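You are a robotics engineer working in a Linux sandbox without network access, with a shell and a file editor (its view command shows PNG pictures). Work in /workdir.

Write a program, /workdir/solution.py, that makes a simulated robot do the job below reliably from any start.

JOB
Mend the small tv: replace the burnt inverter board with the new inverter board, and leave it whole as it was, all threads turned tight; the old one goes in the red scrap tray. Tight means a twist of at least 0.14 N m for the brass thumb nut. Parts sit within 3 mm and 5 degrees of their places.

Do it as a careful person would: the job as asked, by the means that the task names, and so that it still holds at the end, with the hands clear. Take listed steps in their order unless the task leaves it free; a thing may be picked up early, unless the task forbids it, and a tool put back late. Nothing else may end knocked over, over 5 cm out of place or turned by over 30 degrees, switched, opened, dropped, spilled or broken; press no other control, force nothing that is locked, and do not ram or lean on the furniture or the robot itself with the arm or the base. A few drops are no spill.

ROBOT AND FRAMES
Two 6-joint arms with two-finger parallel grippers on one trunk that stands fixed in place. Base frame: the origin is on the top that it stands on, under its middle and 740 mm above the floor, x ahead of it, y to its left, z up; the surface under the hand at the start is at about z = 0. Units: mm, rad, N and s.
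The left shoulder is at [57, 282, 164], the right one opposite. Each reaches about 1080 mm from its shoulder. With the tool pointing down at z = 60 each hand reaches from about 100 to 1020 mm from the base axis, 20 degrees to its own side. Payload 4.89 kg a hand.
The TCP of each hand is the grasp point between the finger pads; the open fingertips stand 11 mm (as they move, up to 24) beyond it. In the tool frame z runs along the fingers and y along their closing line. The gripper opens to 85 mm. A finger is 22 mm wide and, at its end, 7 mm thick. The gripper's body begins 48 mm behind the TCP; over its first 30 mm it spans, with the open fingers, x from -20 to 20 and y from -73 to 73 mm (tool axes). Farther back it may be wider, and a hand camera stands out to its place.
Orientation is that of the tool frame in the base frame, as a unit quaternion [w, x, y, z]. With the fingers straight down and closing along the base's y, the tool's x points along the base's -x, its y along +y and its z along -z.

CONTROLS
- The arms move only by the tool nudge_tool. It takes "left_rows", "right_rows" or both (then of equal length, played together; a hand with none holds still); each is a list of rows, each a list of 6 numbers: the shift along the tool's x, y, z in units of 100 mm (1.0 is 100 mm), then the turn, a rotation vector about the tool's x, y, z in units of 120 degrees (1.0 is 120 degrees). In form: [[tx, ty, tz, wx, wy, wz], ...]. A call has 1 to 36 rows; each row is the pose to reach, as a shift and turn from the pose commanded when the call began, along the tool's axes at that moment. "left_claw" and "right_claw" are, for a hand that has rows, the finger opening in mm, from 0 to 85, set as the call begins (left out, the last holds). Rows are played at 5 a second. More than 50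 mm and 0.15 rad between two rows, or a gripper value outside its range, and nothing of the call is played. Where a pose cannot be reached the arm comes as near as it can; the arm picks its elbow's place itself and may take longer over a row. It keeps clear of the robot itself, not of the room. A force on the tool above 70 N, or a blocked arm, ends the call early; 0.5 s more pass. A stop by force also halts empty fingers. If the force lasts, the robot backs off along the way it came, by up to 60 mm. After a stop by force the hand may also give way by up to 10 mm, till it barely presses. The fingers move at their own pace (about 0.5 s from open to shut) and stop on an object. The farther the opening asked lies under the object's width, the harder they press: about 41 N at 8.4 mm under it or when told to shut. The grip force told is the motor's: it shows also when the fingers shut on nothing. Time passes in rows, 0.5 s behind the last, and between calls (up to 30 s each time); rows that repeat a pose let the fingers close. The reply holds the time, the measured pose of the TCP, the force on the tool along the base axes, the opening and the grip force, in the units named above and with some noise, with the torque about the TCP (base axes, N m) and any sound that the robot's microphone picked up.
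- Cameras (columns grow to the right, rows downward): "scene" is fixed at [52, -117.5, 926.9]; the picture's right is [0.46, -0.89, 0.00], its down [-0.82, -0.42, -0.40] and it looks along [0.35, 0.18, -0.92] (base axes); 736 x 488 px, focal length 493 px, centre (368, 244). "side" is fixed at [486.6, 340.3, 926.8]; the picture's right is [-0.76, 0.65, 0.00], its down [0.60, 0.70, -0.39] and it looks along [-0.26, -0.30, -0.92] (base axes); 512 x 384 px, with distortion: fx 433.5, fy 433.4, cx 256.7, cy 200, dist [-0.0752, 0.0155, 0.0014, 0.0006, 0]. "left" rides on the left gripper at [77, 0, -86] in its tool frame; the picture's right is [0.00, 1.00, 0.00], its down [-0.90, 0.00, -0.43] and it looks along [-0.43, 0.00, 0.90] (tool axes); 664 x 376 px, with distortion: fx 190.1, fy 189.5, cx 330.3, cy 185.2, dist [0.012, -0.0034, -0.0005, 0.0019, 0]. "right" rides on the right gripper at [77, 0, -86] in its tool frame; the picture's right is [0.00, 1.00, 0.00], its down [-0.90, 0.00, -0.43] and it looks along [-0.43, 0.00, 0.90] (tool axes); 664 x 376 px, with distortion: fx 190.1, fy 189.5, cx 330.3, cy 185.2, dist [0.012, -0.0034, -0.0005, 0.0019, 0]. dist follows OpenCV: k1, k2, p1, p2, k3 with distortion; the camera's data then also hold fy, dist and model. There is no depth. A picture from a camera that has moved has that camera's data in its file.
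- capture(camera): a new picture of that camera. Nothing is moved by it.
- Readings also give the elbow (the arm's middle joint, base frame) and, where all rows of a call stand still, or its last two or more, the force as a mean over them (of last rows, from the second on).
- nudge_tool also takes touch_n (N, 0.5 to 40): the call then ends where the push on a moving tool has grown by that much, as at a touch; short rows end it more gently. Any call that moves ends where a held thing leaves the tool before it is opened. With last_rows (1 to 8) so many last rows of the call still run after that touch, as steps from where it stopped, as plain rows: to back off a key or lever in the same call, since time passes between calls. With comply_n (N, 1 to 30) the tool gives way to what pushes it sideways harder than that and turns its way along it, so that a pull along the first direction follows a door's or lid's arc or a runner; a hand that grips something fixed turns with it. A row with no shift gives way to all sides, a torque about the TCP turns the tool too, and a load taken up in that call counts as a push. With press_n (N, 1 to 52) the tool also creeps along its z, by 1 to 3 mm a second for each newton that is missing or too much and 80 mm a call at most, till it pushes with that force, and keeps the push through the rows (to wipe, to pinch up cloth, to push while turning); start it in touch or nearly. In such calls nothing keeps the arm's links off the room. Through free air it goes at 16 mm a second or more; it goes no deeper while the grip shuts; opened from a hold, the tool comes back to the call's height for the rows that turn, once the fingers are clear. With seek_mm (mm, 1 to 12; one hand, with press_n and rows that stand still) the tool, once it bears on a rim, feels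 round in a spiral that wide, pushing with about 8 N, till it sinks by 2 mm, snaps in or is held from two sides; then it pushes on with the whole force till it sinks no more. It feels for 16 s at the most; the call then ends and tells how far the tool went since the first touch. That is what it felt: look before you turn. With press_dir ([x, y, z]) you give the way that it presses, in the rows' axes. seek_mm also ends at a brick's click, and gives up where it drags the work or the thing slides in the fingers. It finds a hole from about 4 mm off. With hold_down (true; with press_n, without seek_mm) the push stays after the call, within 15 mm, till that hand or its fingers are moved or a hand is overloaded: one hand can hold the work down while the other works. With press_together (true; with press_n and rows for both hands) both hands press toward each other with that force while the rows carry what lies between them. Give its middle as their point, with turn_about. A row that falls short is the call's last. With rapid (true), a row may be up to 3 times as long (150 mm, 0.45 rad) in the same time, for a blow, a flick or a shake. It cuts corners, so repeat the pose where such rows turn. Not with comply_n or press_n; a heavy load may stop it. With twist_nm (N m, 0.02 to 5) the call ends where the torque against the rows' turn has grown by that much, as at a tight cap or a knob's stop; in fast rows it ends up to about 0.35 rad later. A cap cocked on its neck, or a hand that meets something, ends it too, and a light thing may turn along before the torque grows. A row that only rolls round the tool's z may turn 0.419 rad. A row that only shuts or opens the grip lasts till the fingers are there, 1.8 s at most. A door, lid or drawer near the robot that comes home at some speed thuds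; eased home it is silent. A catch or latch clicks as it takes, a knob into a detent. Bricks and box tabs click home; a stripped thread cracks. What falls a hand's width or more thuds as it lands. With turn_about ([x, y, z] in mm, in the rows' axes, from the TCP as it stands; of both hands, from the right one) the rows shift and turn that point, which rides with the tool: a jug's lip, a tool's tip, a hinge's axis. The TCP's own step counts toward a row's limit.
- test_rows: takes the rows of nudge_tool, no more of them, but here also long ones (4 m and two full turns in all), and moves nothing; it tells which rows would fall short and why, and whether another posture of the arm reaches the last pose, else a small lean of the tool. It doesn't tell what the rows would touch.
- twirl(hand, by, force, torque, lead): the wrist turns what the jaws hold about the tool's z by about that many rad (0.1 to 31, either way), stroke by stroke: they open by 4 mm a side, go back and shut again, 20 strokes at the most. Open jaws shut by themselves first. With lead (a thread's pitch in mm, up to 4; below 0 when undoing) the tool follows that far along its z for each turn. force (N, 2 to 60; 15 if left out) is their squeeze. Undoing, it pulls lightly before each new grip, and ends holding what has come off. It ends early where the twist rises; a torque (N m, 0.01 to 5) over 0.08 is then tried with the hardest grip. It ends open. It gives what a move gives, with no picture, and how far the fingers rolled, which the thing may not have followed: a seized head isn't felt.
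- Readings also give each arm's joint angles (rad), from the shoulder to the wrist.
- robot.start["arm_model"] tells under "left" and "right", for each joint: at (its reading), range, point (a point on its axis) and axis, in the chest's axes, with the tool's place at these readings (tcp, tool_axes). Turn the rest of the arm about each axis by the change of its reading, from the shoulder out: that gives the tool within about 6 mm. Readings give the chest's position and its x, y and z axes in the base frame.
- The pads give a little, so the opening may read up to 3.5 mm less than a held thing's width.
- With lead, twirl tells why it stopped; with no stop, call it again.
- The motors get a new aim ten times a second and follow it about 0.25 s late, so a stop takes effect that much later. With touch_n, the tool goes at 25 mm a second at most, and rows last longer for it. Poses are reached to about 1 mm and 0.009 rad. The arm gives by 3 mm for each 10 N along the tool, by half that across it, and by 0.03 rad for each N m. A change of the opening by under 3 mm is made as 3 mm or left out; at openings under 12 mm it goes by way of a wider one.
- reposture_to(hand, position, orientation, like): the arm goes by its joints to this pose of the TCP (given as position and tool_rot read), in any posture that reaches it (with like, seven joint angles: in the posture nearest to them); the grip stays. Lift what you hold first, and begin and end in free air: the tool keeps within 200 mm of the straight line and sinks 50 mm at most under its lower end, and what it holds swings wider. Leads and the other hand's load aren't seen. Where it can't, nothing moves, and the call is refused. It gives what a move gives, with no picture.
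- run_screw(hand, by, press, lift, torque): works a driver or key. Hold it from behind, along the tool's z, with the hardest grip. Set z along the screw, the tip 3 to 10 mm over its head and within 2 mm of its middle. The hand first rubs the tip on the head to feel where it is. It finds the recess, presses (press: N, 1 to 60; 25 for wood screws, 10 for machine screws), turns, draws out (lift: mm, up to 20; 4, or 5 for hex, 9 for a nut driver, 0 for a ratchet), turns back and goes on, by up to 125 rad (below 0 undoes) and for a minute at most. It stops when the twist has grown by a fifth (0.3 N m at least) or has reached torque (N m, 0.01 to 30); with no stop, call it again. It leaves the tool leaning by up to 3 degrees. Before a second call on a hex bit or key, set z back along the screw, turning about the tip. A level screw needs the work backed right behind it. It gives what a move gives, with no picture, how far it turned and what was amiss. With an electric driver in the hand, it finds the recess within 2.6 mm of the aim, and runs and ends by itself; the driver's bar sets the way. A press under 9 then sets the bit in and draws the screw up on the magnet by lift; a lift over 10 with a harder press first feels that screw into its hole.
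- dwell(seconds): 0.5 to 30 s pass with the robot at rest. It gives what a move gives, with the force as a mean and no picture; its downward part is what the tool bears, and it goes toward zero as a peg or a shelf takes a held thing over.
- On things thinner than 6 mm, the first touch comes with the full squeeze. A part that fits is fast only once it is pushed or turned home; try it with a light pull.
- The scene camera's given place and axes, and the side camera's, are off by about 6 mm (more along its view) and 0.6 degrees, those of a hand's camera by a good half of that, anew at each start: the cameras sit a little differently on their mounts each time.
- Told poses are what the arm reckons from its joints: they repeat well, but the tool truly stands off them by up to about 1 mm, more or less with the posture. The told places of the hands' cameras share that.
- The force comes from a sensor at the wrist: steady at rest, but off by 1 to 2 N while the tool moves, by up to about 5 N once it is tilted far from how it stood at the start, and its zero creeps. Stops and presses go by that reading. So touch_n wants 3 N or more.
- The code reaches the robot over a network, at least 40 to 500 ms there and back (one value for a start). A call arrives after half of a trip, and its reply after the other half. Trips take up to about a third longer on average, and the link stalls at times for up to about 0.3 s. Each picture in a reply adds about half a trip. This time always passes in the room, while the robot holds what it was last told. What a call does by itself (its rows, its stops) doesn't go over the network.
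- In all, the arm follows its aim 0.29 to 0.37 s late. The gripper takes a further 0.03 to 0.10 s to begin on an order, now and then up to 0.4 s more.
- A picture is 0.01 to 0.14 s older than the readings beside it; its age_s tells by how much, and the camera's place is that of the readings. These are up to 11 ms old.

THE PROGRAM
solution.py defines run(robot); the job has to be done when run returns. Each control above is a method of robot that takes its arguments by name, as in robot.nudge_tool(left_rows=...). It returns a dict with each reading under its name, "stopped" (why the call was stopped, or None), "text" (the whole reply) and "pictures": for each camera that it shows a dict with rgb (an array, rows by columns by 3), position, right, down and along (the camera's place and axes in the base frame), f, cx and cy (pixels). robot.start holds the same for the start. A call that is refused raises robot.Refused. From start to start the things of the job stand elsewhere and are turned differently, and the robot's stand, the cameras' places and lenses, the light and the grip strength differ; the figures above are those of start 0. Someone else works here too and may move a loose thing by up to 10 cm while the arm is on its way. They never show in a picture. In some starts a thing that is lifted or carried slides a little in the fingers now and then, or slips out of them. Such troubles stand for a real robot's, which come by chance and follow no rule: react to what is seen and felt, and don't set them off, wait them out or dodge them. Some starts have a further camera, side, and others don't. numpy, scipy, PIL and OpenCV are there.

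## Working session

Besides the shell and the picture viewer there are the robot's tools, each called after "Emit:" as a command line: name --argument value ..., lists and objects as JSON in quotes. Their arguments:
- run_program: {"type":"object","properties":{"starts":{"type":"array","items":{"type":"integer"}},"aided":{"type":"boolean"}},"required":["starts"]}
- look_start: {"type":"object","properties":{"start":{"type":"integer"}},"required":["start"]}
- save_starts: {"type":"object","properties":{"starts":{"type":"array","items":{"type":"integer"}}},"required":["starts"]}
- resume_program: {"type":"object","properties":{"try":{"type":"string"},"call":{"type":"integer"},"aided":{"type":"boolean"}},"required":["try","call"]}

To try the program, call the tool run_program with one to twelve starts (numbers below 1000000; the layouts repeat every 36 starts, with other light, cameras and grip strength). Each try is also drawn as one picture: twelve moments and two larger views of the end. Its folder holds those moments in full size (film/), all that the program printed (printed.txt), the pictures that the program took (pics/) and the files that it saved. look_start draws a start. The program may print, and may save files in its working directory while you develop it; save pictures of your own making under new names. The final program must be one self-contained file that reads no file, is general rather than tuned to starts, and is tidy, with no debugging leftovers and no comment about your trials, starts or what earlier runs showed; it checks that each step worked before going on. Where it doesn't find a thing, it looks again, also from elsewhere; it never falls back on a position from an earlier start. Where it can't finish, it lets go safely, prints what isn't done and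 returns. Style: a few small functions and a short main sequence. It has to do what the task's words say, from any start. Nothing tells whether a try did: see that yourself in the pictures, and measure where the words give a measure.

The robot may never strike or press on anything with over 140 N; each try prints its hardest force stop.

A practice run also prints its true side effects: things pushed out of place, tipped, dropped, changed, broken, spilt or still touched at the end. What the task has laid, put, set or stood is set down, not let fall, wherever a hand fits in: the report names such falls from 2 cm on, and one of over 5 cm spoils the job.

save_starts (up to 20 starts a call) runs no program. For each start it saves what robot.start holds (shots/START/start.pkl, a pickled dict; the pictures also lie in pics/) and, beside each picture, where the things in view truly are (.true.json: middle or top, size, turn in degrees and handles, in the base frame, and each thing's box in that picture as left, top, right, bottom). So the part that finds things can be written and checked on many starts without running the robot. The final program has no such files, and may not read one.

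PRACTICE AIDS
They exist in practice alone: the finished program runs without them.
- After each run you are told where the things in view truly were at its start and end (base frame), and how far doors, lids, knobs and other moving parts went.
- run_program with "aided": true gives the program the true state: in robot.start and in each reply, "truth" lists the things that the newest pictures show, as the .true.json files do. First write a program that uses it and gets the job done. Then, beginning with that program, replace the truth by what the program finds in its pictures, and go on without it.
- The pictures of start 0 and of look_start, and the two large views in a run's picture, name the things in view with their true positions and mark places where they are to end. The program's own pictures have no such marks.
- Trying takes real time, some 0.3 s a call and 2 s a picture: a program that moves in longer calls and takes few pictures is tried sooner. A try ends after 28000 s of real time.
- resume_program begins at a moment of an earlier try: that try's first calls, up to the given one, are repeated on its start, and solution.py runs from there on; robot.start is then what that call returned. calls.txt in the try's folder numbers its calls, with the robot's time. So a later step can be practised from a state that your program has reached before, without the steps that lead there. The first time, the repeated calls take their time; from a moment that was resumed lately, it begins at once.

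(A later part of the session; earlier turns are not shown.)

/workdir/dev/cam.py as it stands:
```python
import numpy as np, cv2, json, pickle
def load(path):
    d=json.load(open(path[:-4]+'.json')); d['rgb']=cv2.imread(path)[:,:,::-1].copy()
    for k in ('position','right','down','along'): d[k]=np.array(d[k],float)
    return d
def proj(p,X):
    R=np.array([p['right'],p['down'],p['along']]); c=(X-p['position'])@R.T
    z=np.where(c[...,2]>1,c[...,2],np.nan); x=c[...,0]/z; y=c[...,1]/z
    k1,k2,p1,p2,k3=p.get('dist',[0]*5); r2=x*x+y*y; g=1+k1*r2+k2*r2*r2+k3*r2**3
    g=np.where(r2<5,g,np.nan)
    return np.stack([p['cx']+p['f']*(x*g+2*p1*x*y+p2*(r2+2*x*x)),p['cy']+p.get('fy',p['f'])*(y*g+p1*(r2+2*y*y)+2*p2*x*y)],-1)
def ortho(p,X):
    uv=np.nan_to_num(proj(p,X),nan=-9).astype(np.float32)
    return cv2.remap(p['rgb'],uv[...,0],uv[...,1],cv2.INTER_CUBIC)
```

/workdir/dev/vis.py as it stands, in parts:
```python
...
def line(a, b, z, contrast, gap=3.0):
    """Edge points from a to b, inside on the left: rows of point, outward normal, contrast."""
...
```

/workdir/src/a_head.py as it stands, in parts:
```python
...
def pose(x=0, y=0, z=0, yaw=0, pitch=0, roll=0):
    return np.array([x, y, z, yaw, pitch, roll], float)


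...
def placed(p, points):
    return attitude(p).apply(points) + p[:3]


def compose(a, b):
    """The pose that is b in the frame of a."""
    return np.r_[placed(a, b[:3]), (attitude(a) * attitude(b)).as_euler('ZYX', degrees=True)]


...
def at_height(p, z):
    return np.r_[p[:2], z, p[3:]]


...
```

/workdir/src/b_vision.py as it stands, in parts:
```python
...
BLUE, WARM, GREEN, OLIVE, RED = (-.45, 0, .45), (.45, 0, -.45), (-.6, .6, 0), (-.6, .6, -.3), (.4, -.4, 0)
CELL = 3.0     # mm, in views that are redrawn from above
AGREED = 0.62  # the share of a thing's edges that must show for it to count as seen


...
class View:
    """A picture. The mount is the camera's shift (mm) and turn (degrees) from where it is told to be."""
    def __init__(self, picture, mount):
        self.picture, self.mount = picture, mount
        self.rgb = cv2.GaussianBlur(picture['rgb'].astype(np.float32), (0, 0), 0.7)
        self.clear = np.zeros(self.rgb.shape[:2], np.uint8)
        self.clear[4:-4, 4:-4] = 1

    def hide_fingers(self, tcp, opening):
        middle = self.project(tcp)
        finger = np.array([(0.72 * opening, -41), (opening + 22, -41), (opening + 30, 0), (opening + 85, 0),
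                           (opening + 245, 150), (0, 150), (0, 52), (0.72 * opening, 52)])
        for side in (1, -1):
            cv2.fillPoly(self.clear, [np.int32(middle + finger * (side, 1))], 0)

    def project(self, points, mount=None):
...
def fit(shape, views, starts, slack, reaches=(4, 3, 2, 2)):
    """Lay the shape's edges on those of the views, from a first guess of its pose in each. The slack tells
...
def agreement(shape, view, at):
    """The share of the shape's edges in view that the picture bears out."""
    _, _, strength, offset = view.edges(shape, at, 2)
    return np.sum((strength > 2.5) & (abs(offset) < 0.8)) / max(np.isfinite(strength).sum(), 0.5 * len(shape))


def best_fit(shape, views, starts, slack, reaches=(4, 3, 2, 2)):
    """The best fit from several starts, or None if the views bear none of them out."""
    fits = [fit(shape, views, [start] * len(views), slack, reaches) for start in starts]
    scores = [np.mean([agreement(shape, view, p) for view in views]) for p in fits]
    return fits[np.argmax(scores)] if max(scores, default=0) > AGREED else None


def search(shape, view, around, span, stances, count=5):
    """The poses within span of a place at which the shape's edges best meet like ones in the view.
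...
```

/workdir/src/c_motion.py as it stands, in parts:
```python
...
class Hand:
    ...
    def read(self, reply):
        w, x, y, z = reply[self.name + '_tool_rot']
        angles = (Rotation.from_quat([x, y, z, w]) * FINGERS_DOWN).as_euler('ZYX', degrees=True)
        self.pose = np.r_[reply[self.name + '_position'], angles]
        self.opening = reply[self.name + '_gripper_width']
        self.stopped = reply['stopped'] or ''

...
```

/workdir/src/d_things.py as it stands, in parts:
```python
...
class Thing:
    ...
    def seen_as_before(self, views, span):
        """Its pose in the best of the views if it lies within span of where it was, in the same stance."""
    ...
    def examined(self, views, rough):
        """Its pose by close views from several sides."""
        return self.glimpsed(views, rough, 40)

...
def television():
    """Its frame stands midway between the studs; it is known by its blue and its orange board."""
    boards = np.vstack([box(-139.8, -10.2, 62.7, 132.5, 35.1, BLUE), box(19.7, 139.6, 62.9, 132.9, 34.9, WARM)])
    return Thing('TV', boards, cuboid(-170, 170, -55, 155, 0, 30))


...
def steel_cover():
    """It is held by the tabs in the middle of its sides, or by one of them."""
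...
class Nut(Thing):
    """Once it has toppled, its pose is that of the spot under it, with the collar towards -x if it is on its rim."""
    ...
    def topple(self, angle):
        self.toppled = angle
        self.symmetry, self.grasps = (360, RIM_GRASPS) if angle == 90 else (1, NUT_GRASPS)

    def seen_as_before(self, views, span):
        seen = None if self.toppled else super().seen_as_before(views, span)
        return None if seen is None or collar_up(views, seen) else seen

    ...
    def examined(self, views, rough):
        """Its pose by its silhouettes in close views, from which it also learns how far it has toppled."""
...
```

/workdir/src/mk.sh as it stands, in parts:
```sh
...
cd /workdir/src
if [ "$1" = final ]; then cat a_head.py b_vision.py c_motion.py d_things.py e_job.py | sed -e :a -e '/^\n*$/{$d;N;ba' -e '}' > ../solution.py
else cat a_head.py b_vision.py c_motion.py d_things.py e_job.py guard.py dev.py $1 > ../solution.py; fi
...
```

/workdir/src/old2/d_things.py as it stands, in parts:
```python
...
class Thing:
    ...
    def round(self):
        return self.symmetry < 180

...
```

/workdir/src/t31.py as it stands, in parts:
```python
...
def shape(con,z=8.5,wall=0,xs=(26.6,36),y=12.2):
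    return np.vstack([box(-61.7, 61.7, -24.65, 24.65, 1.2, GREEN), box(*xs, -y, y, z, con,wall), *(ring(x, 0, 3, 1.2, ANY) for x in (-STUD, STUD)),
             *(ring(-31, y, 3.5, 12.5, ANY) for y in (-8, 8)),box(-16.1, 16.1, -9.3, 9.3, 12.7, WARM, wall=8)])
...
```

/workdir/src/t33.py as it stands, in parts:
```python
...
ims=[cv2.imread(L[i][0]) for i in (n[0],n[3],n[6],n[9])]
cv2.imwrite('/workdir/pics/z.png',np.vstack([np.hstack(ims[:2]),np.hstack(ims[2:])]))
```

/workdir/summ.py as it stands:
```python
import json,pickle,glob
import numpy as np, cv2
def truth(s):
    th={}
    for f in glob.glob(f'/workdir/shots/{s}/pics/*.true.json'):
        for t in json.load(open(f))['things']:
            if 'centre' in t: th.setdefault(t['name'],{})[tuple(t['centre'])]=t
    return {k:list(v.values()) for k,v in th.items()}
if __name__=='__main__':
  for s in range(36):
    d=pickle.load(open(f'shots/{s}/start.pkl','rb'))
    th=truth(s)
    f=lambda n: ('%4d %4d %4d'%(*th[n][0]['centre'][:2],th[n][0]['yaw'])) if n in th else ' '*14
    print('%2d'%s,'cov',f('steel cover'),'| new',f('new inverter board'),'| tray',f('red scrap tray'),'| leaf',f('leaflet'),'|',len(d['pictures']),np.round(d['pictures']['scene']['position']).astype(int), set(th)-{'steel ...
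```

View /workdir/pics/za.png

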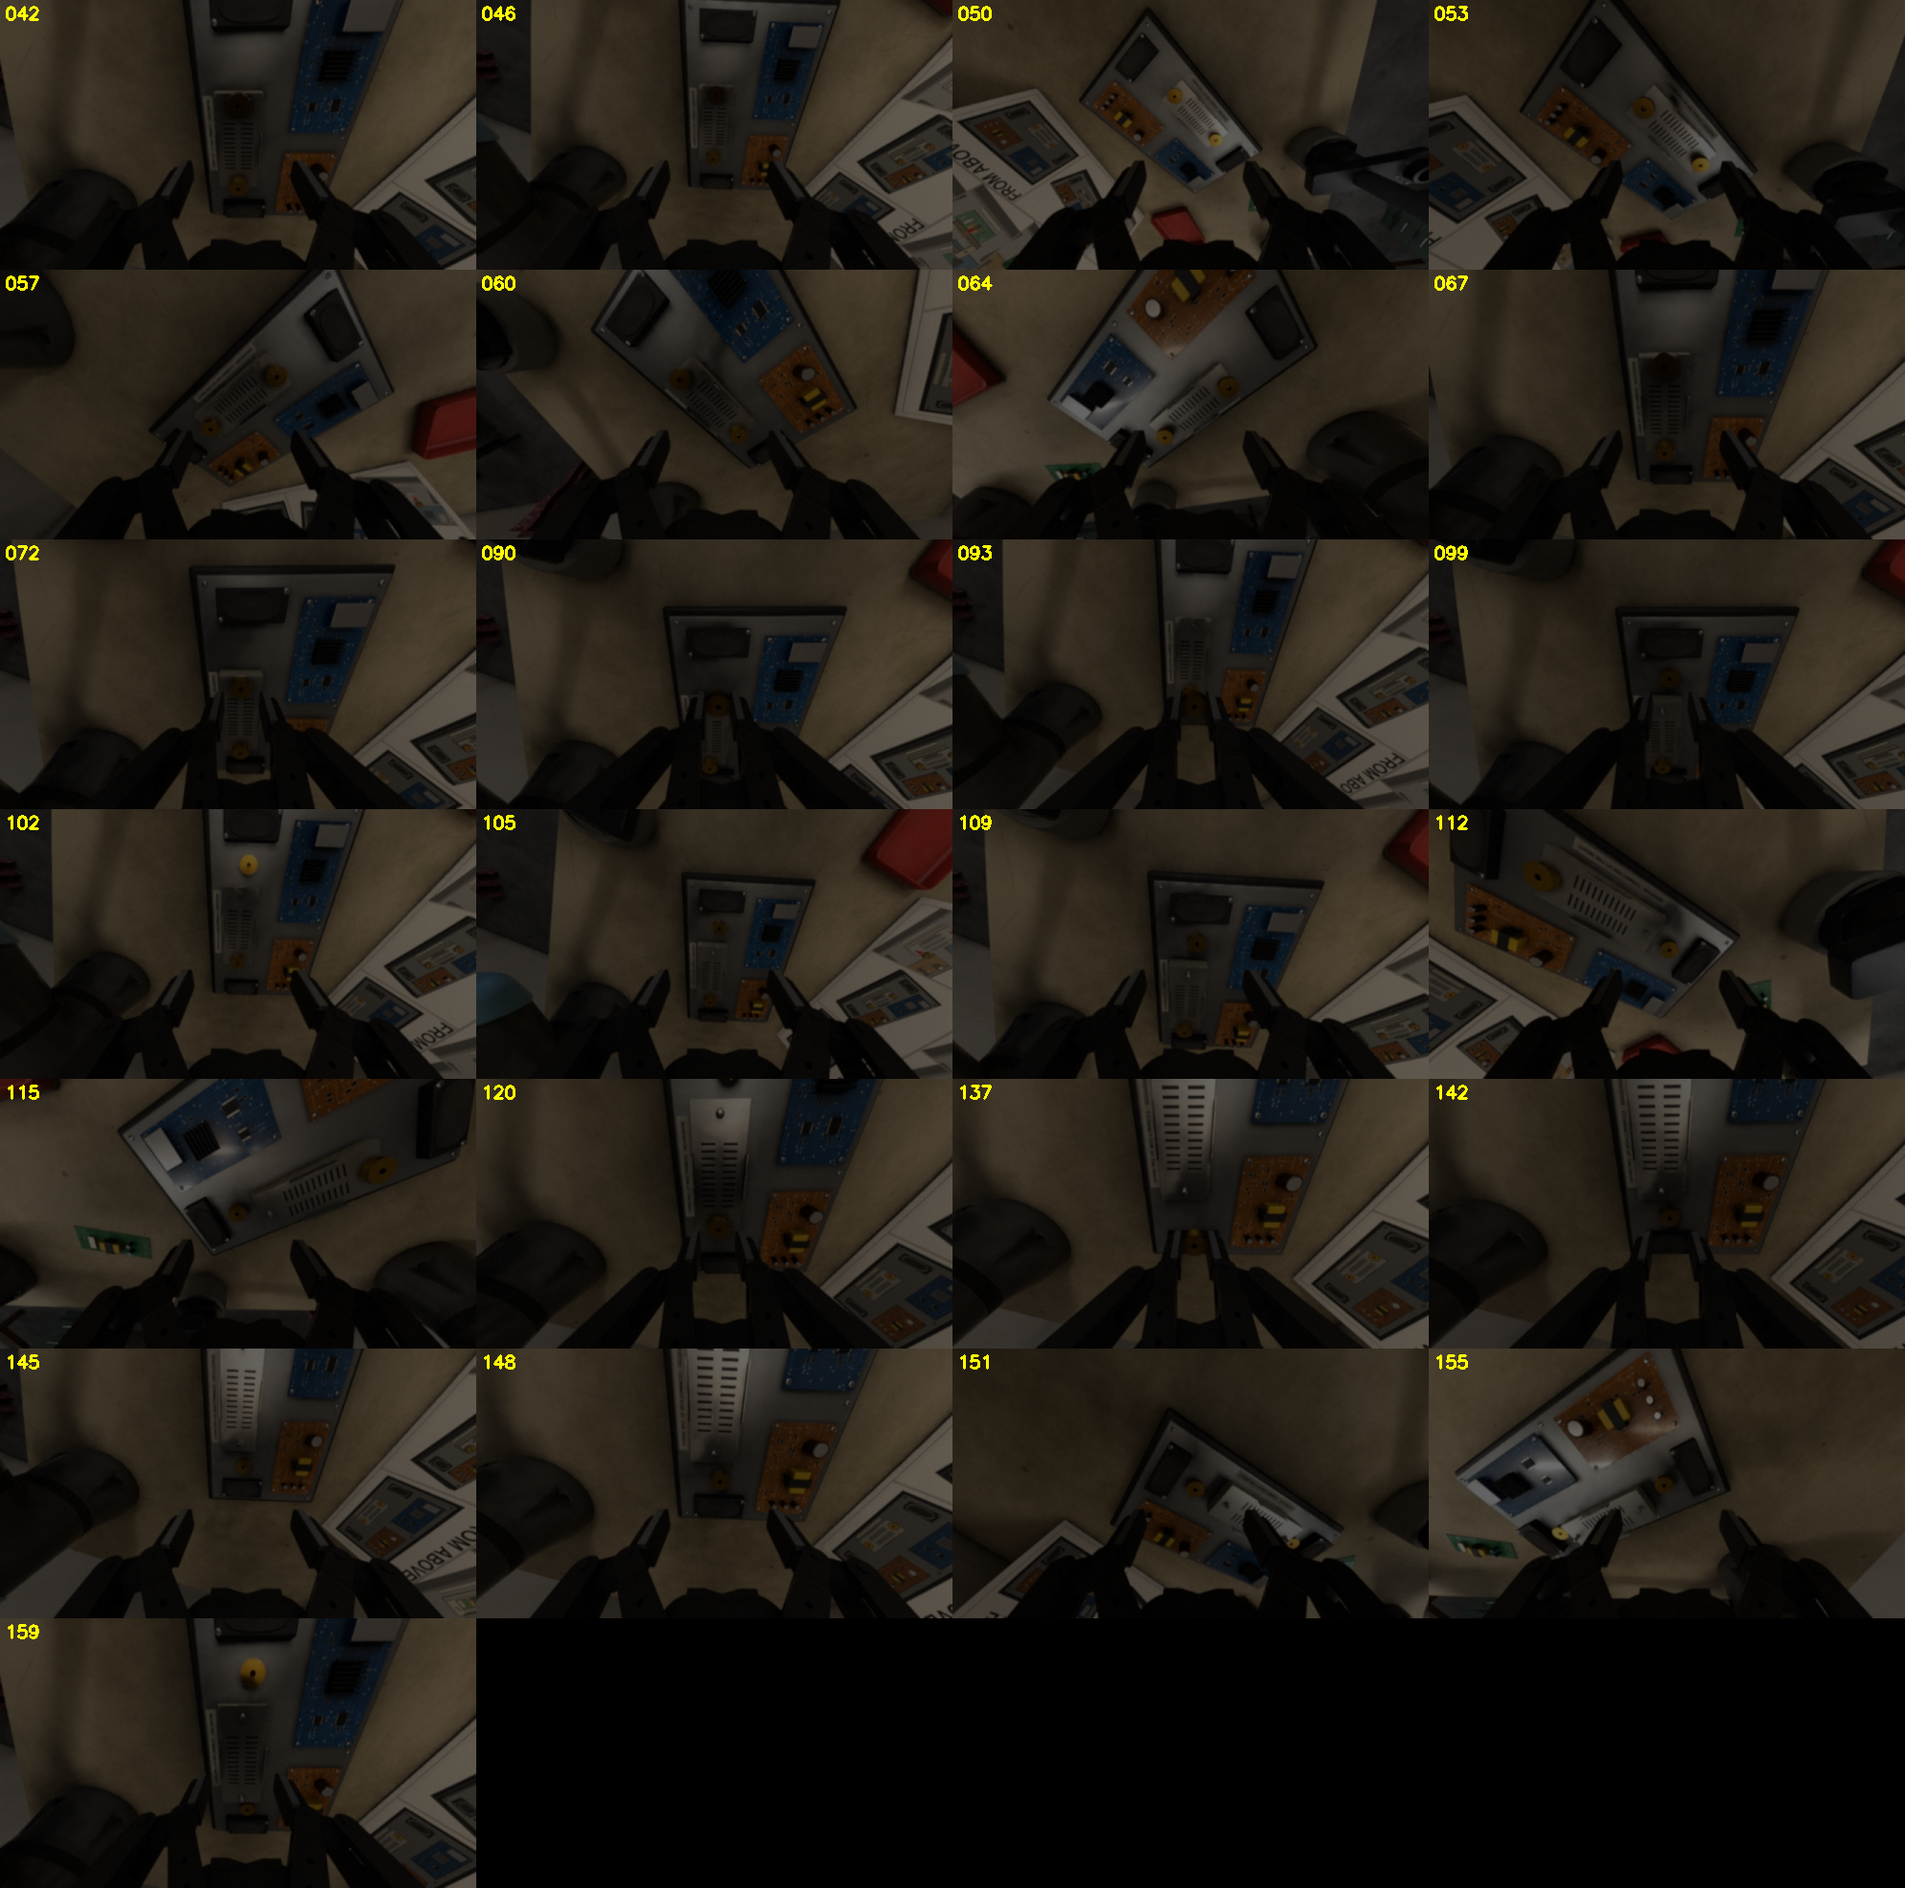

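View /workdir/pics/zb.png

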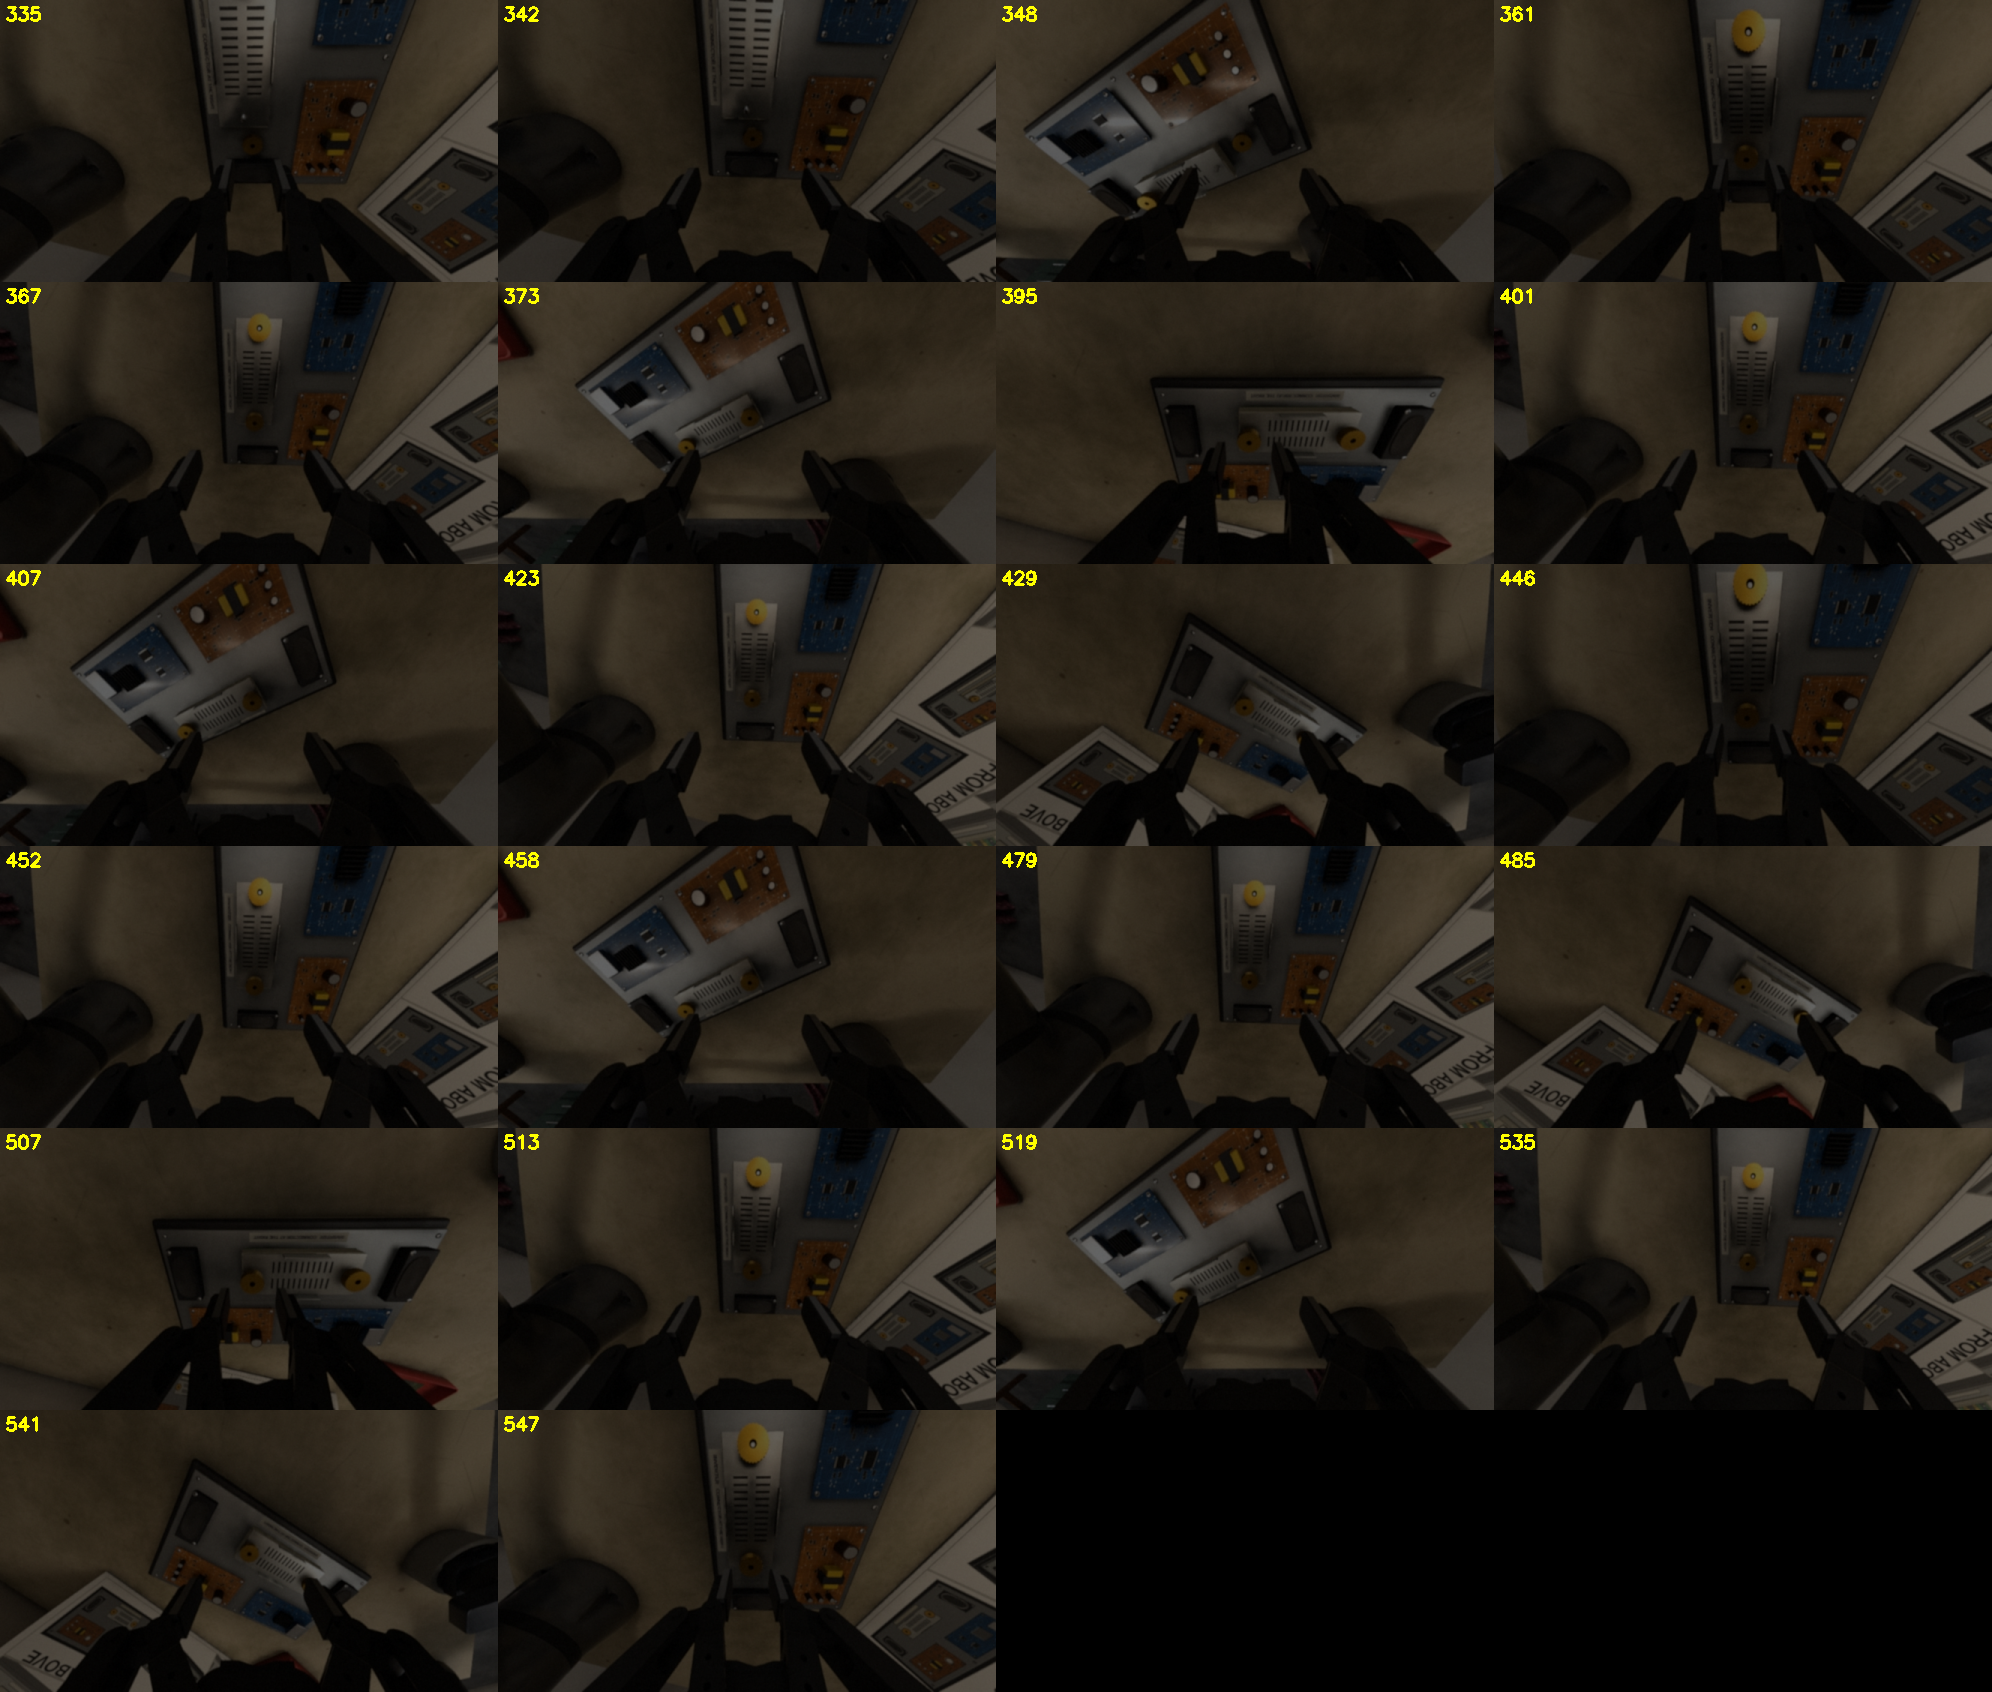

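```bash
cd /workdir; cat src/lab.py; python3 - <<'E'
import glob,cv2,numpy as np,re
seen={}
for d in sorted(glob.glob('runs/*_start*')):
    s=int(d.split('start')[1])
    p=sorted(glob.glob(d+'/pics/*_left.png'))
    if len(p)>20:
        seen[s]=(d,p)
rows=[]
for s,(d,p) in seen.items():
    v=[np.percentile(cv2.imread(q)[::4,::4].mean(2),[50,75,90]) for q in p[5:40:3]]
    v=np.array(v)
    rows.append((np.median(v[:,1]),s,d[5:8],np.round(np.median(v,0)),np.round(v[:,1].min()),np.round(v[:,1].max())))
rows.sort(key=lambda r:r[0])
for r in rows[:12]+rows[len(rows)//2:len(rows)//2+2]+rows[-6:]: print(r)
print(len(rows))
E
```

```text
import sys,glob,ast,re,time,pickle
sys.path.insert(0,'/workdir/dev'); sys.path.insert(0,'/workdir')
import os
for part in ('a_head','b_vision','c_motion','d_things'):
    if os.path.exists(f'/workdir/src/{part}.py'): exec(open(f'/workdir/src/{part}.py').read())
from cam import load; from mont import mont
from summ import truth
np.set_printoptions(suppress=True,precision=2,linewidth=170)
def pics(run):
    """pictures of an x1 run: tag, opening, hand pose, truth, file"""
    f=sorted(glob.glob(f'/workdir/runs/{run}/pics/*left.png'))[1:]; out=[]
    for l,x in zip([l for l in open(f'/workdir/runs/{run}/log.txt') if l.startswith('PIC')],f):
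        m=re.match(r'PIC \d+ (\S+) (\S+) (\[.*?\]) (.*)',l); out.append((m[1],float(m[2]),np.array(eval(m[3])),eval(m[4]),x))
    return out
def draw(v,items,scale=3,crop=None,mask=False):
    im=v.picture['rgb'][:,:,::-1].copy()
    if mask: im[v.clear==0]=im[v.clear==0]//2+np.uint8([60,0,60])
    im=cv2.resize(im,None,fx=scale,fy=scale,interpolation=cv2.INTER_CUBIC)
    for shape,p in items:
        px=v.project(placed(p,v.outline(shape,p))); _,_,st,off=v.edges(shape,p,2)
        for q,s,f in zip(px,st,off):
            cv2.circle(im,tuple(np.round(((q+.5)*scale-.5)*4).astype(int).tolist()),4,((255,255,0) if s>2.5 and abs(f)<.8 else (0,0,255)) if s==s else (255,0,255),-1,cv2.LINE_AA,2)
    if crop: im=im[int(crop[1]*scale):int(crop[3]*scale),int(crop[0]*scale):int(crop[2]*scale)]
    return im

def looks(run):
    """(file, hand pose, log line, mount) per look of a dev run"""
    L=open(f'/workdir/runs/{run}/log.txt').read().split('\n')
    f=sorted(glob.glob(f'/workdir/runs/{run}/pics/*left.png'))[1:]
    m=[eval(l.split('mount ')[1]) for l in L if 'calibrate -> True' in l]
    ls=[l for l in L if 'look -> hand' in l]
    return [(x,arr(l,'hand '),l,np.array(m[-1] if m else [0]*6,float)) for x,l in zip(f,ls)]
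def arr(l,key):
    return np.array(re.search(re.escape(key)+r'\[(.*?)\]',l)[1].replace(',',' ').split(),float)
def hview(k,o):
    v=View(load(k[0]),k[3].copy()); v.hide_fingers(k[1][:3],o); return v
(np.float64(43.16666666666667), 319, '043', array([31., 43., 54.]), np.float64(35.0), np.float64(53.0))
(np.float64(87.0), 74, '022', array([ 68.,  87., 109.]), np.float64(80.0), np.float64(103.0))
(np.float64(101.0), 92, '024', array([ 83., 101., 124.]), np.float64(97.0), np.float64(104.0))
(np.float64(101.16666666666667), 71, '022', array([ 75., 101., 122.]), np.float64(92.0), np.float64(120.0))
(np.float64(103.16666666666666), 265, '036', array([ 83., 103., 125.]), np.float64(96.0), np.float64(112.0))
(np.float64(105.0), 275, '036', array([ 82., 105., 138.]), np.float64(92.0), np.float64(131.0))
(np.float64(105.5), 40, '019', array([ 80., 106., 140.]), np.float64(94.0), np.float64(116.0))
(np.float64(107.66666666666667), 57, '021', array([ 89., 108., 137.]), np.float64(101.0), np.float64(129.0))
(np.float64(107.83333333333334), 269, '036', array([ 80., 108., 139.]), np.float64(102.0), np.float64(126.0))
(np.float64(108.16666666666666), 306, '037', array([ 81., 108., 146.]), np.float64(100.0), np.float64(135.0))
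(np.float64(108.83333333333333), 36, '019', array([ 90., 109., 128.]), np.float64(102.0), np.float64(126.0))
(np.float64(109.0), 93, '024', array([ 79., 109., 126.]), np.float64(91.0), np.float64(117.0))
(np.float64(128.875), 320, '043', array([ 93., 129., 157.]), np.float64(114.0), np.float64(153.0))
(np.float64(129.16666666666666), 43, '019', array([ 94., 129., 149.]), np.float64(100.0), np.float64(144.0))
(np.float64(159.5), 83, '023', array([122., 160., 189.]), np.float64(147.0), np.float64(180.0))
(np.float64(159.83333333333331), 52, '020', array([124., 160., 194.]), np.float64(137.0), np.float64(195.0))
(np.float64(163.0), 85, '023', array([123., 163., 198.]), np.float64(141.0), np.float64(197.0))
(np.float64(164.16666666666669), 51, '020', array([128., 164., 190.]), np.float64(143.0), np.float64(185.0))
(np.float64(172.08333333333334), 44, '020', array([121., 172., 215.]), np.float64(151.0), np.float64(185.0))
(np.float64(173.33333333333331), 104, '024', array([125., 173., 212.]), np.float64(164.0), np.float64(192.0))
126
```

```bash
cd /workdir/src; cat dev.py guard.py dev3.py dev5.py dev7.py; cat ../runs/043_start319/pics/042_left.json
```

```text
LOG=open('log.txt','w')
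G=[None]; DEPTH=[0]; B=[None]
def log(*a): print(f"[{G[0]._n:3d} {G[0].last['clock']:6.1f}]"+'  '*DEPTH[0],*a,file=LOG,flush=True)
NAMES={'TV':'small television','scrap tray':'red scrap tray','burnt board':'burnt inverter board','new board':'new inverter board','insulating frame':'insulating frame','steel cover':'steel cover','thumb nut':'brass thumb nut'}
def show(a):
    if isinstance(a,Thing): return a.name+str(a.pose)
    if isinstance(a,Grasp): return 'G'+str(a.hand)
    if isinstance(a,View): return 'view'
    if isinstance(a,(tuple,list)): return ' '.join(map(show,a))
    return getattr(a,'__name__',None) or str(a)
def true(th,p=None):
    ts=G[0].seen.get(NAMES[th.name],[]); p=th.pose if p is None else p
    if not ts or p is None: return ''
    t=min(ts,key=lambda t:np.linalg.norm(np.array(t['centre'][:2])-p[:2]))
    return f"true {[round(x) for x in t['centre']]} {t['yaw']:.0f} tilt {t['tilt']}"
def trace(cls,name,post=None,pre=True):
    f=getattr(cls,name,None)
    if f is None: return
    @functools.wraps(f)
    def g(self,*a,**k):
        if pre: log(name,*map(show,a),k or ''); DEPTH[0]+=1
        try: r=f(self,*a,**k)
        except Exception as e:
            if not hasattr(e,'told'): log('!!',name,type(e).__name__,e); e.told=1
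            raise
        finally:
            if pre: DEPTH[0]-=1
        if post: log(name,'->',post(self,r,*a,**k))
        return r
    setattr(cls,name,g)
for n in ('prepare','find'): trace(Scene,n)
for n in ('bring','pick','put','recover','tighten','unscrew','fasten','turn_up'): trace(Bench,n)
trace(Scene,'calibrate',lambda s,r:f'{r} mount {np.round(s.hand.mount,2).tolist()}')
def seen_post(th,r,vs,*a):
    return f'{th.name} {r} '+('' if r is None else f'agree {[round(float(agreement(th.shape,v,r)),2) for v in vs]} ')+true(th,r)
trace(Thing,'seen_as_before',seen_post,False); trace(Thing,'examined',seen_post,False)
trace(Nut,'examined',lambda th,r,vs,a:f'{th.name} toppled {th.toppled} {r} views {len(vs)} {true(th,r)}',False)
trace(Nut,'seen_in_hand',lambda th,r,v,e:f'{th.name} {r} moved {np.r_[compose(inverse(e),r)]} {true(th,r)}',False)
_collar=collar_up
def collar_up(*a):
    r=_collar(*a)
    if r: log('collar up')
    return r
_reach=Hand.can_reach; MISS=[0]
def can_reach(s,t):
    r=_reach(s,t)
    if not r and abs(t[4])>15: log('X no reach',t,f'wrist {wrist(t):.0f}',G[0].reply['text'][:150].replace('\n',' '))
    return r
Hand.can_reach=can_reach
trace(Thing,'seen_in_hand',lambda th,r,v,e:f'{th.name} {r} moved {np.r_[compose(inverse(e),r)]} agree {agreement(th.shape,v,r):.2f} {"NONE" if r is e else ""} {true(th,r)}',False)
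trace(Hand,'look',lambda s,r:f'hand {s.pose} open {s.opening}',False)
trace(Bench,'choose_grasp',lambda s,r,*a:show(r),False)
trace(Bench,'hover',lambda s,r,*a:show(r),False)
trace(Bench,'come_down_on',lambda s,r,*a:f'{r:.1f} at {s.hand.pose}',False)
trace(Bench,'lower',lambda s,r,*a:f'{r:.1f} at {s.hand.pose} F {G[0].last["left_force"]}',False)
trace(Bench,'is_down',lambda s,r,*a:f'{r} {TOUCH[0]}',False)
TOUCH=[None]
trace(Hand,'grip',lambda s,r,o:f'{o} {s.opening}',False)
trace(Hand,'twirl',lambda s,r,**k:f'{k} rolled {r} at {s.pose} open {s.opening} {s.stopped[:90]}',False)
_init=Hand.nudge
def _nudge(s,*a,**k):
    try: r=_init(s,*a,**k)
    except Trouble: log('SLIP',s.pose,s.opening,s.stopped[:80]); raise
    if "row's line" in s.stopped: TOUCH[0]=s.pose
    if not r and ("row's line" not in s.stopped or k.get('touch_n')==10) or 'seek_mm' in k: log('nudge',k,s.pose,' | '.join(l for l in G[0].reply['text'].split('\n') if not l.startswith(('left_','right_','chest','clock')))[:400])
    return r
Hand.nudge=_nudge
_binit=Bench.__init__
def binit(s,r): _binit(s,r); B[0]=s
Bench.__init__=binit
_run=run
def run(robot):
    g=G[0]=Guard(robot,2500,3300)
    try: _run(g)
    except SystemExit as e: print('EXIT',e)
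    except Exception:
        import traceback; traceback.print_exc(file=LOG); print(traceback.format_exc()[-600:])
    print('clock',g.last['clock'],'real',round(time.time()-g._t))

import time, pickle
np.set_printoptions(suppress=True, precision=1, linewidth=200)
class Guard:
    def __init__(s,robot,calls=900,secs=2400):
        s._r=robot; s.start=robot.start; s.Refused=robot.Refused; s._c=calls; s._t=time.time(); s._s=secs; s._n=0; s.spent={}; s.truth={}; s.last=robot.start; s.note(robot.start)
    def note(s,r):
        seen={}
        for t in r.get('truth',[]):
            if 'centre' in t: seen.setdefault(t['name'],[]).append(t)
        s.truth.update(seen); s.seen=seen
    def __getattr__(s,name):
        def f(**kw):
            s._n+=1
            if s._n>s._c or time.time()-s._t>s._s: raise SystemExit('budget')
            t=time.time(); r=getattr(s._r,name)(**kw); a=s.spent.setdefault(name,[0,0.]); a[0]+=1; a[1]+=time.time()-t
            if name=='capture': s.note(r)
            if 'clock' in r: s.last=r
            s.reply=r
            return r
        return f
    def report(s): print('real',round(time.time()-s._t),{k:(v[0],round(v[1])) for k,v in s.spent.items()})
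# practice only: let parts fall on purpose, to exercise the recovery
RNG=[None]; PLAN=[None]; DONE=set(); CHANCE=0.6
_pick=Bench.pick
@functools.wraps(_pick)
def pick(s,thing,grasp):
    if RNG[0] is None: RNG[0]=np.random.default_rng(int(abs(s.tv.pose[:2]).sum()*1000))
    key=(id(thing),s.new.pose[2]>30)
    PLAN[0]=None
    if key not in DONE:
        DONE.add(key)
        if RNG[0].random()<CHANCE: PLAN[0]=[RNG[0].choice(['lift','travel','travel','travel','travel']),RNG[0].uniform(.1,1)]
    return _pick(s,thing,grasp)
Bench.pick=pick
_follow=Hand.follow
def follow(s,path,step=45,**k):
    kind='lift' if k.get('touch_n')==12 else 'travel' if not k.get('touch_n') else ''
    if not (s.load and PLAN[0] and PLAN[0][0]==kind): return _follow(s,path,step,**k)
    p=spaced([s.aim,*path],step,8); n=max(1,int(len(p)*PLAN[0][1])); PLAN[0]=None; w=s.load
    _follow(s,p[:n],step,**k)
    s.load=0; s.nudge(p[n:n+2] if len(p)>n else [s.aim],w+5); s.nudge([s.aim]*2,w-10)
    log('DROP',kind,B[0].held.name,s.pose,'in TV frame',compose(inverse(B[0].tv.pose),s.pose)[:4])
    raise Trouble('dropped on purpose')
Hand.follow=follow
# practice only: spoil the belief of where the TV or the tray is, just after a look
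RNG=[None]; COUNT=[0]
_unmoved=Scene.unmoved
def unmoved(s,thing,view):
    import sys
    r=_unmoved(s,thing,view); caller=sys._getframe(1).f_code.co_name
    if RNG[0] is None: RNG[0]=np.random.default_rng(int(abs(s.tv.pose[:2]).sum()*1000))
    g=RNG[0]
    if r and caller in ('hover','come_down_on') and (thing is s.tv and g.random()<.22 and COUNT[0]<3 or thing is s.tray and not hasattr(s,'done')):
        if thing is s.tray: s.done=1
        else: COUNT[0]+=1
        t=g.uniform(0,6.28); d=g.uniform(25,90)
        s.note(thing,thing.pose+pose(d*np.cos(t),d*np.sin(t),0,g.uniform(-15,15))); log('DROP stale',thing.name,caller,round(d))
    return r
Scene.unmoved=unmoved
def run(robot):
    h=Hand(robot,'left'); print(h.pose,h.opening)
    for i in range(10):
        r=robot.nudge_tool(left_rows=h.rows(spaced([h.aim,h.aim+pose(z=8)],4,8)),touch_n=12)
        h.read(r); h.aim=h.aim+pose(z=8); print(h.pose,h.opening,r['left_force'],r['left_moment'],h.stopped[:60])
        if h.stopped: break
    for c in ('left','scene','side'):
        try: robot.capture(camera=c)
        except Exception as e: print(e)
{"position": [203.1, -81.0, 194.5], "right": [0.8888, 0.4582, -0.0015], "down": [0.4146, -0.8029, 0.4282], "along": [0.195, -0.3813, -0.9037], "f": 190.1, "cx": 330.3, "cy": 185.2, "fy": 189.5, "dist": [0.012, -0.0034, -0.0005, 0.0019, 0], "model": "radial", "age_s": 0.023}
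```

```bash
cd /workdir/src; python3 - <<'E'
s=open('b_vision.py').read()
s=s.replace("""        self.rgb = cv2.GaussianBlur(picture['rgb'].astype(np.float32), (0, 0), 0.7)
""","""        gain = max(1.0, EXPOSURE / float(np.percentile(picture['rgb'].mean(2), 75) + 1))
        self.rgb = cv2.GaussianBlur(picture['rgb'].astype(np.float32) * gain, (0, 0), 0.7)
""")
s=s.replace("""CELL = 3.0     # mm, in views that are redrawn from above
AGREED = 0.62  # the share""","""CELL = 3.0      # mm, in views that are redrawn from above
EXPOSURE = 120  # a dim picture is brightened until a quarter of it is this light
AGREED = 0.62   # the share""")
open('b_vision.py','w').write(s)
E
cat > t34.py <<'E'
exec(open('/workdir/src/lab.py').read())
D='/workdir/runs/043_start319/pics/'
def tcp(p):
    R=np.array([p['right'],p['down'],p['along']])
    # tool axes from the camera's
    y=R[0]; z=-0.43*R[1]+0.90*R[2]; x=np.cross(y,z)
    return np.array(p['position'])-77*x+86*z
for EXPOSURE in (0,120):
    mount=np.zeros(6)
    def V(n,o=85):
        p=load(D+f'{n:03d}_left.png'); v=View(p,mount); v.hide_fingers(tcp(p),o); return v
    tv=television(); tv.pose=pose(238,-155,0,-63)
    for ns in ([25,28,32,35,39,42],[50,53,57,60,64,67]):
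        mount[:]=0
        views=[V(n) for n in ns]; starts=[]; vs=[]
        for v in views:
            s=best_fit(tv.shape,[v],search(tv.shape,v,tv.pose,40,[pose()]),(20,20,15,8))
            if s is not None: starts.append(s); vs.append(v)
        starts[0]=at_height(starts[0],0)
        seen=fit(tv.shape,vs,starts,(30,30,0,10,0,0,5,5,8,.5,.5,.5),(4,4,3,2,2))
        print(EXPOSURE,len(vs),seen,mount,[round(agreement(tv.shape,v,seen),2) for v in views])
    nut=Nut(52)
    for ns in ([109,112,115],[148,151,155],[342,345,348],[370,373,376],[401,404,407],[426,429,432],[452,455,458],[482,485,489],[513,516,519],[538,541,545]):
        rough={109:pose(215,-112,39),148:pose(288,-231,39),342:pose(288,-231,39)}.get(ns[0],pose(259,-200,68))
        if ns[0]==109: rough=compose(seen,pose(-90,10,39))
        r=nut.examined([V(n) for n in ns],rough); print(' ',ns,nut.toppled,r)
    nut.topple(0)
    for n,o,p in ((99,33,compose(seen,pose(-90,10,30.5))),(142,33,compose(seen,pose(90,10,30.5))),(335,33,compose(seen,pose(90,10,30.5))),(361,33,pose(259,-200,59.6)),(446,33,pose(259,-200,59.6))):
        nut.pose=p; v=V(n,o); r=nut.seen_as_before([v],20); print(' ',n,r,None if r is None else agreement(nut.shape,v,r))
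E
python3 t34.py
```

```text
0 3 [ 237.24 -154.96    0.    -62.8     0.      0.  ] [-2.95 -2.93  2.34  0.12 -0.51 -0.2 ] [np.float64(0.7), np.float64(0.49), np.float64(0.5), np.float64(0.82), np.float64(0.27), np.float64(0.82)]
0 4 [ 237.28 -154.94    0.    -62.81    0.      0.  ] [-2.97 -3.01  2.13  0.12 -0.49 -0.19] [np.float64(0.76), np.float64(0.63), np.float64(0.5), np.float64(0.85), np.float64(0.34), np.float64(0.75)]
  [109, 112, 115] 0 [203.86 -70.7   30.24   0.     0.     0.  ]
  [148, 151, 155] 0 [ 285.67 -230.5    30.43    0.      0.      0.  ]
  [342, 345, 348] 0 [ 285.14 -230.31   30.36    0.      0.      0.  ]
  [370, 373, 376] 0 [ 259.   -200.36   59.62    0.      0.      0.  ]
  [401, 404, 407] 180 [ 259.15 -200.47   64.1   138.45    0.      0.  ]
  [426, 429, 432] 180 [ 258.76 -200.32   63.88  136.42    0.      0.  ]
  [452, 455, 458] 180 [ 258.39 -200.53   64.3   130.35    0.      0.  ]
  [482, 485, 489] 180 [ 258.31 -200.38   64.17  127.02    0.      0.  ]
  [513, 516, 519] 180 [ 258.21 -200.38   64.15  103.35    0.      0.  ]
  [538, 541, 545] 0 [ 258.09 -200.4    59.73    0.      0.      0.  ]
  99 None None
  142 None None
  335 None None
  361 None None
  446 None None
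120 6 [ 237.25 -155.04    0.    -62.78    0.      0.  ] [-2.94 -2.95  2.26  0.1  -0.52 -0.18] [np.float64(0.86), np.float64(0.92), np.float64(0.83), np.float64(0.95), np.float64(0.75), np.float64(0.93)]
120 6 [ 237.27 -154.99    0.    -62.81    0.      0.  ] [-2.85 -3.05  2.15  0.08 -0.51 -0.18] [np.float64(0.88), np.float64(0.91), np.float64(0.77), np.float64(0.96), np.float64(0.76), np.float64(0.93)]
  [109, 112, 115] 0 [203.85 -70.71  30.47   0.     0.     0.  ]
  [148, 151, 155] 0 [ 285.69 -230.5    30.62    0.      0.      0.  ]
  [342, 345, 348] 0 [ 285.15 -230.33   30.58    0.      0.      0.  ]
  [370, 373, 376] 0 [ 258.98 -200.39   59.78    0.      0.      0.  ]
  [401, 404, 407] 0 [ 259.15 -200.39   59.95    0.      0.      0.  ]
  [426, 429, 432] 0 [ 258.78 -200.27   59.68    0.      0.      0.  ]
  [452, 455, 458] 0 [ 258.35 -200.36   59.9     0.      0.      0.  ]
  [482, 485, 489] 0 [ 258.31 -200.21   59.83    0.      0.      0.  ]
  [513, 516, 519] 0 [ 258.16 -200.22   60.09    0.      0.      0.  ]
  [538, 541, 545] 0 [ 258.1  -200.41   59.92    0.      0.      0.  ]
  99 [204.28 -70.59  30.5  140.99   0.     0.  ] 0.8695652173913043
  142 [ 285.68 -230.41   30.5   129.      0.      0.  ] 0.9565217391304348
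  335 [ 285.46 -230.62   30.5   161.99    0.      0.  ] 0.9130434782608695
  361 [ 259.81 -200.71   59.6     1.41    0.      0.  ] 0.6739130434782609
  446 [ 257.37 -197.69   59.6   158.6     0.      0.  ] 0.391304347826087
```

```bash
cd /workdir/src; cat > t35.py <<'E'
exec(open('/workdir/src/lab.py').read())
def tcp(p):
    R=np.array([p['right'],p['down'],p['along']])
    y=R[0]; z=-0.43*R[1]+0.90*R[2]; x=np.cross(y,z)
    return np.array(p['position'])-77*x+86*z
D='/workdir/runs/037_start304/pics/'
mount=np.zeros(6)
def V(n,o=85):
    p=load(D+f'{n:03d}_left.png'); v=View(p,mount); v.hide_fingers(tcp(p),o); return v
tv=television(); tv.pose=pose(229,-160,0,-92)
views=[V(n) for n in (25,28,32,35,39,42)]
starts=[best_fit(tv.shape,[v],search(tv.shape,v,tv.pose,40,[pose()]),(20,20,15,8)) for v in views]
starts[0]=at_height(starts[0],0)
print(fit(tv.shape,views,starts,(30,30,0,10,0,0,5,5,8,.5,.5,.5),(4,4,3,2,2)),mount)
c=steel_cover(); vs=[V(n) for n in (230,233,236)]
p=c.examined(vs,pose(272,178,0)); print(p)
out=[]
for v in vs+[V(241,59)]:
    row=[]
    for y in (-24.4,24.4):
        xs=np.arange(-45,45,.125); zs=np.arange(18,-6,-.125)
        pts=np.stack(np.broadcast_arrays(xs[None],y,zs[:,None]),-1)
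        im=np.clip(cv2.remap(v.picture['rgb'],np.float32(v.project(placed(p,pts.reshape(-1,3))).reshape(*pts.shape[:2],2)),None,cv2.INTER_CUBIC),0,255)[:,:,::-1].copy()
        for x in range(-40,41,10): cv2.line(im,(int((x+45)*8),0),(int((x+45)*8),20),(0,255,255)); cv2.putText(im,str(x),(int((x+45)*8)+2,14),0,.4,(0,255,255))
        for z in (0,5,10): cv2.line(im,(0,int((18-z)*8)),(30,int((18-z)*8)),(0,255,255))
        row.append(im)
    out.append(np.hstack(row))
cv2.imwrite('/workdir/pics/z.png',np.vstack(out))
E
python3 t35.py
```

```text
[ 230.74 -159.39    0.    -92.23    0.      0.  ] [-1.31  3.18  1.29 -0.34 -0.1  -0.02]
[272.22 179.43  -0.51  65.27  -0.1    1.69]
```

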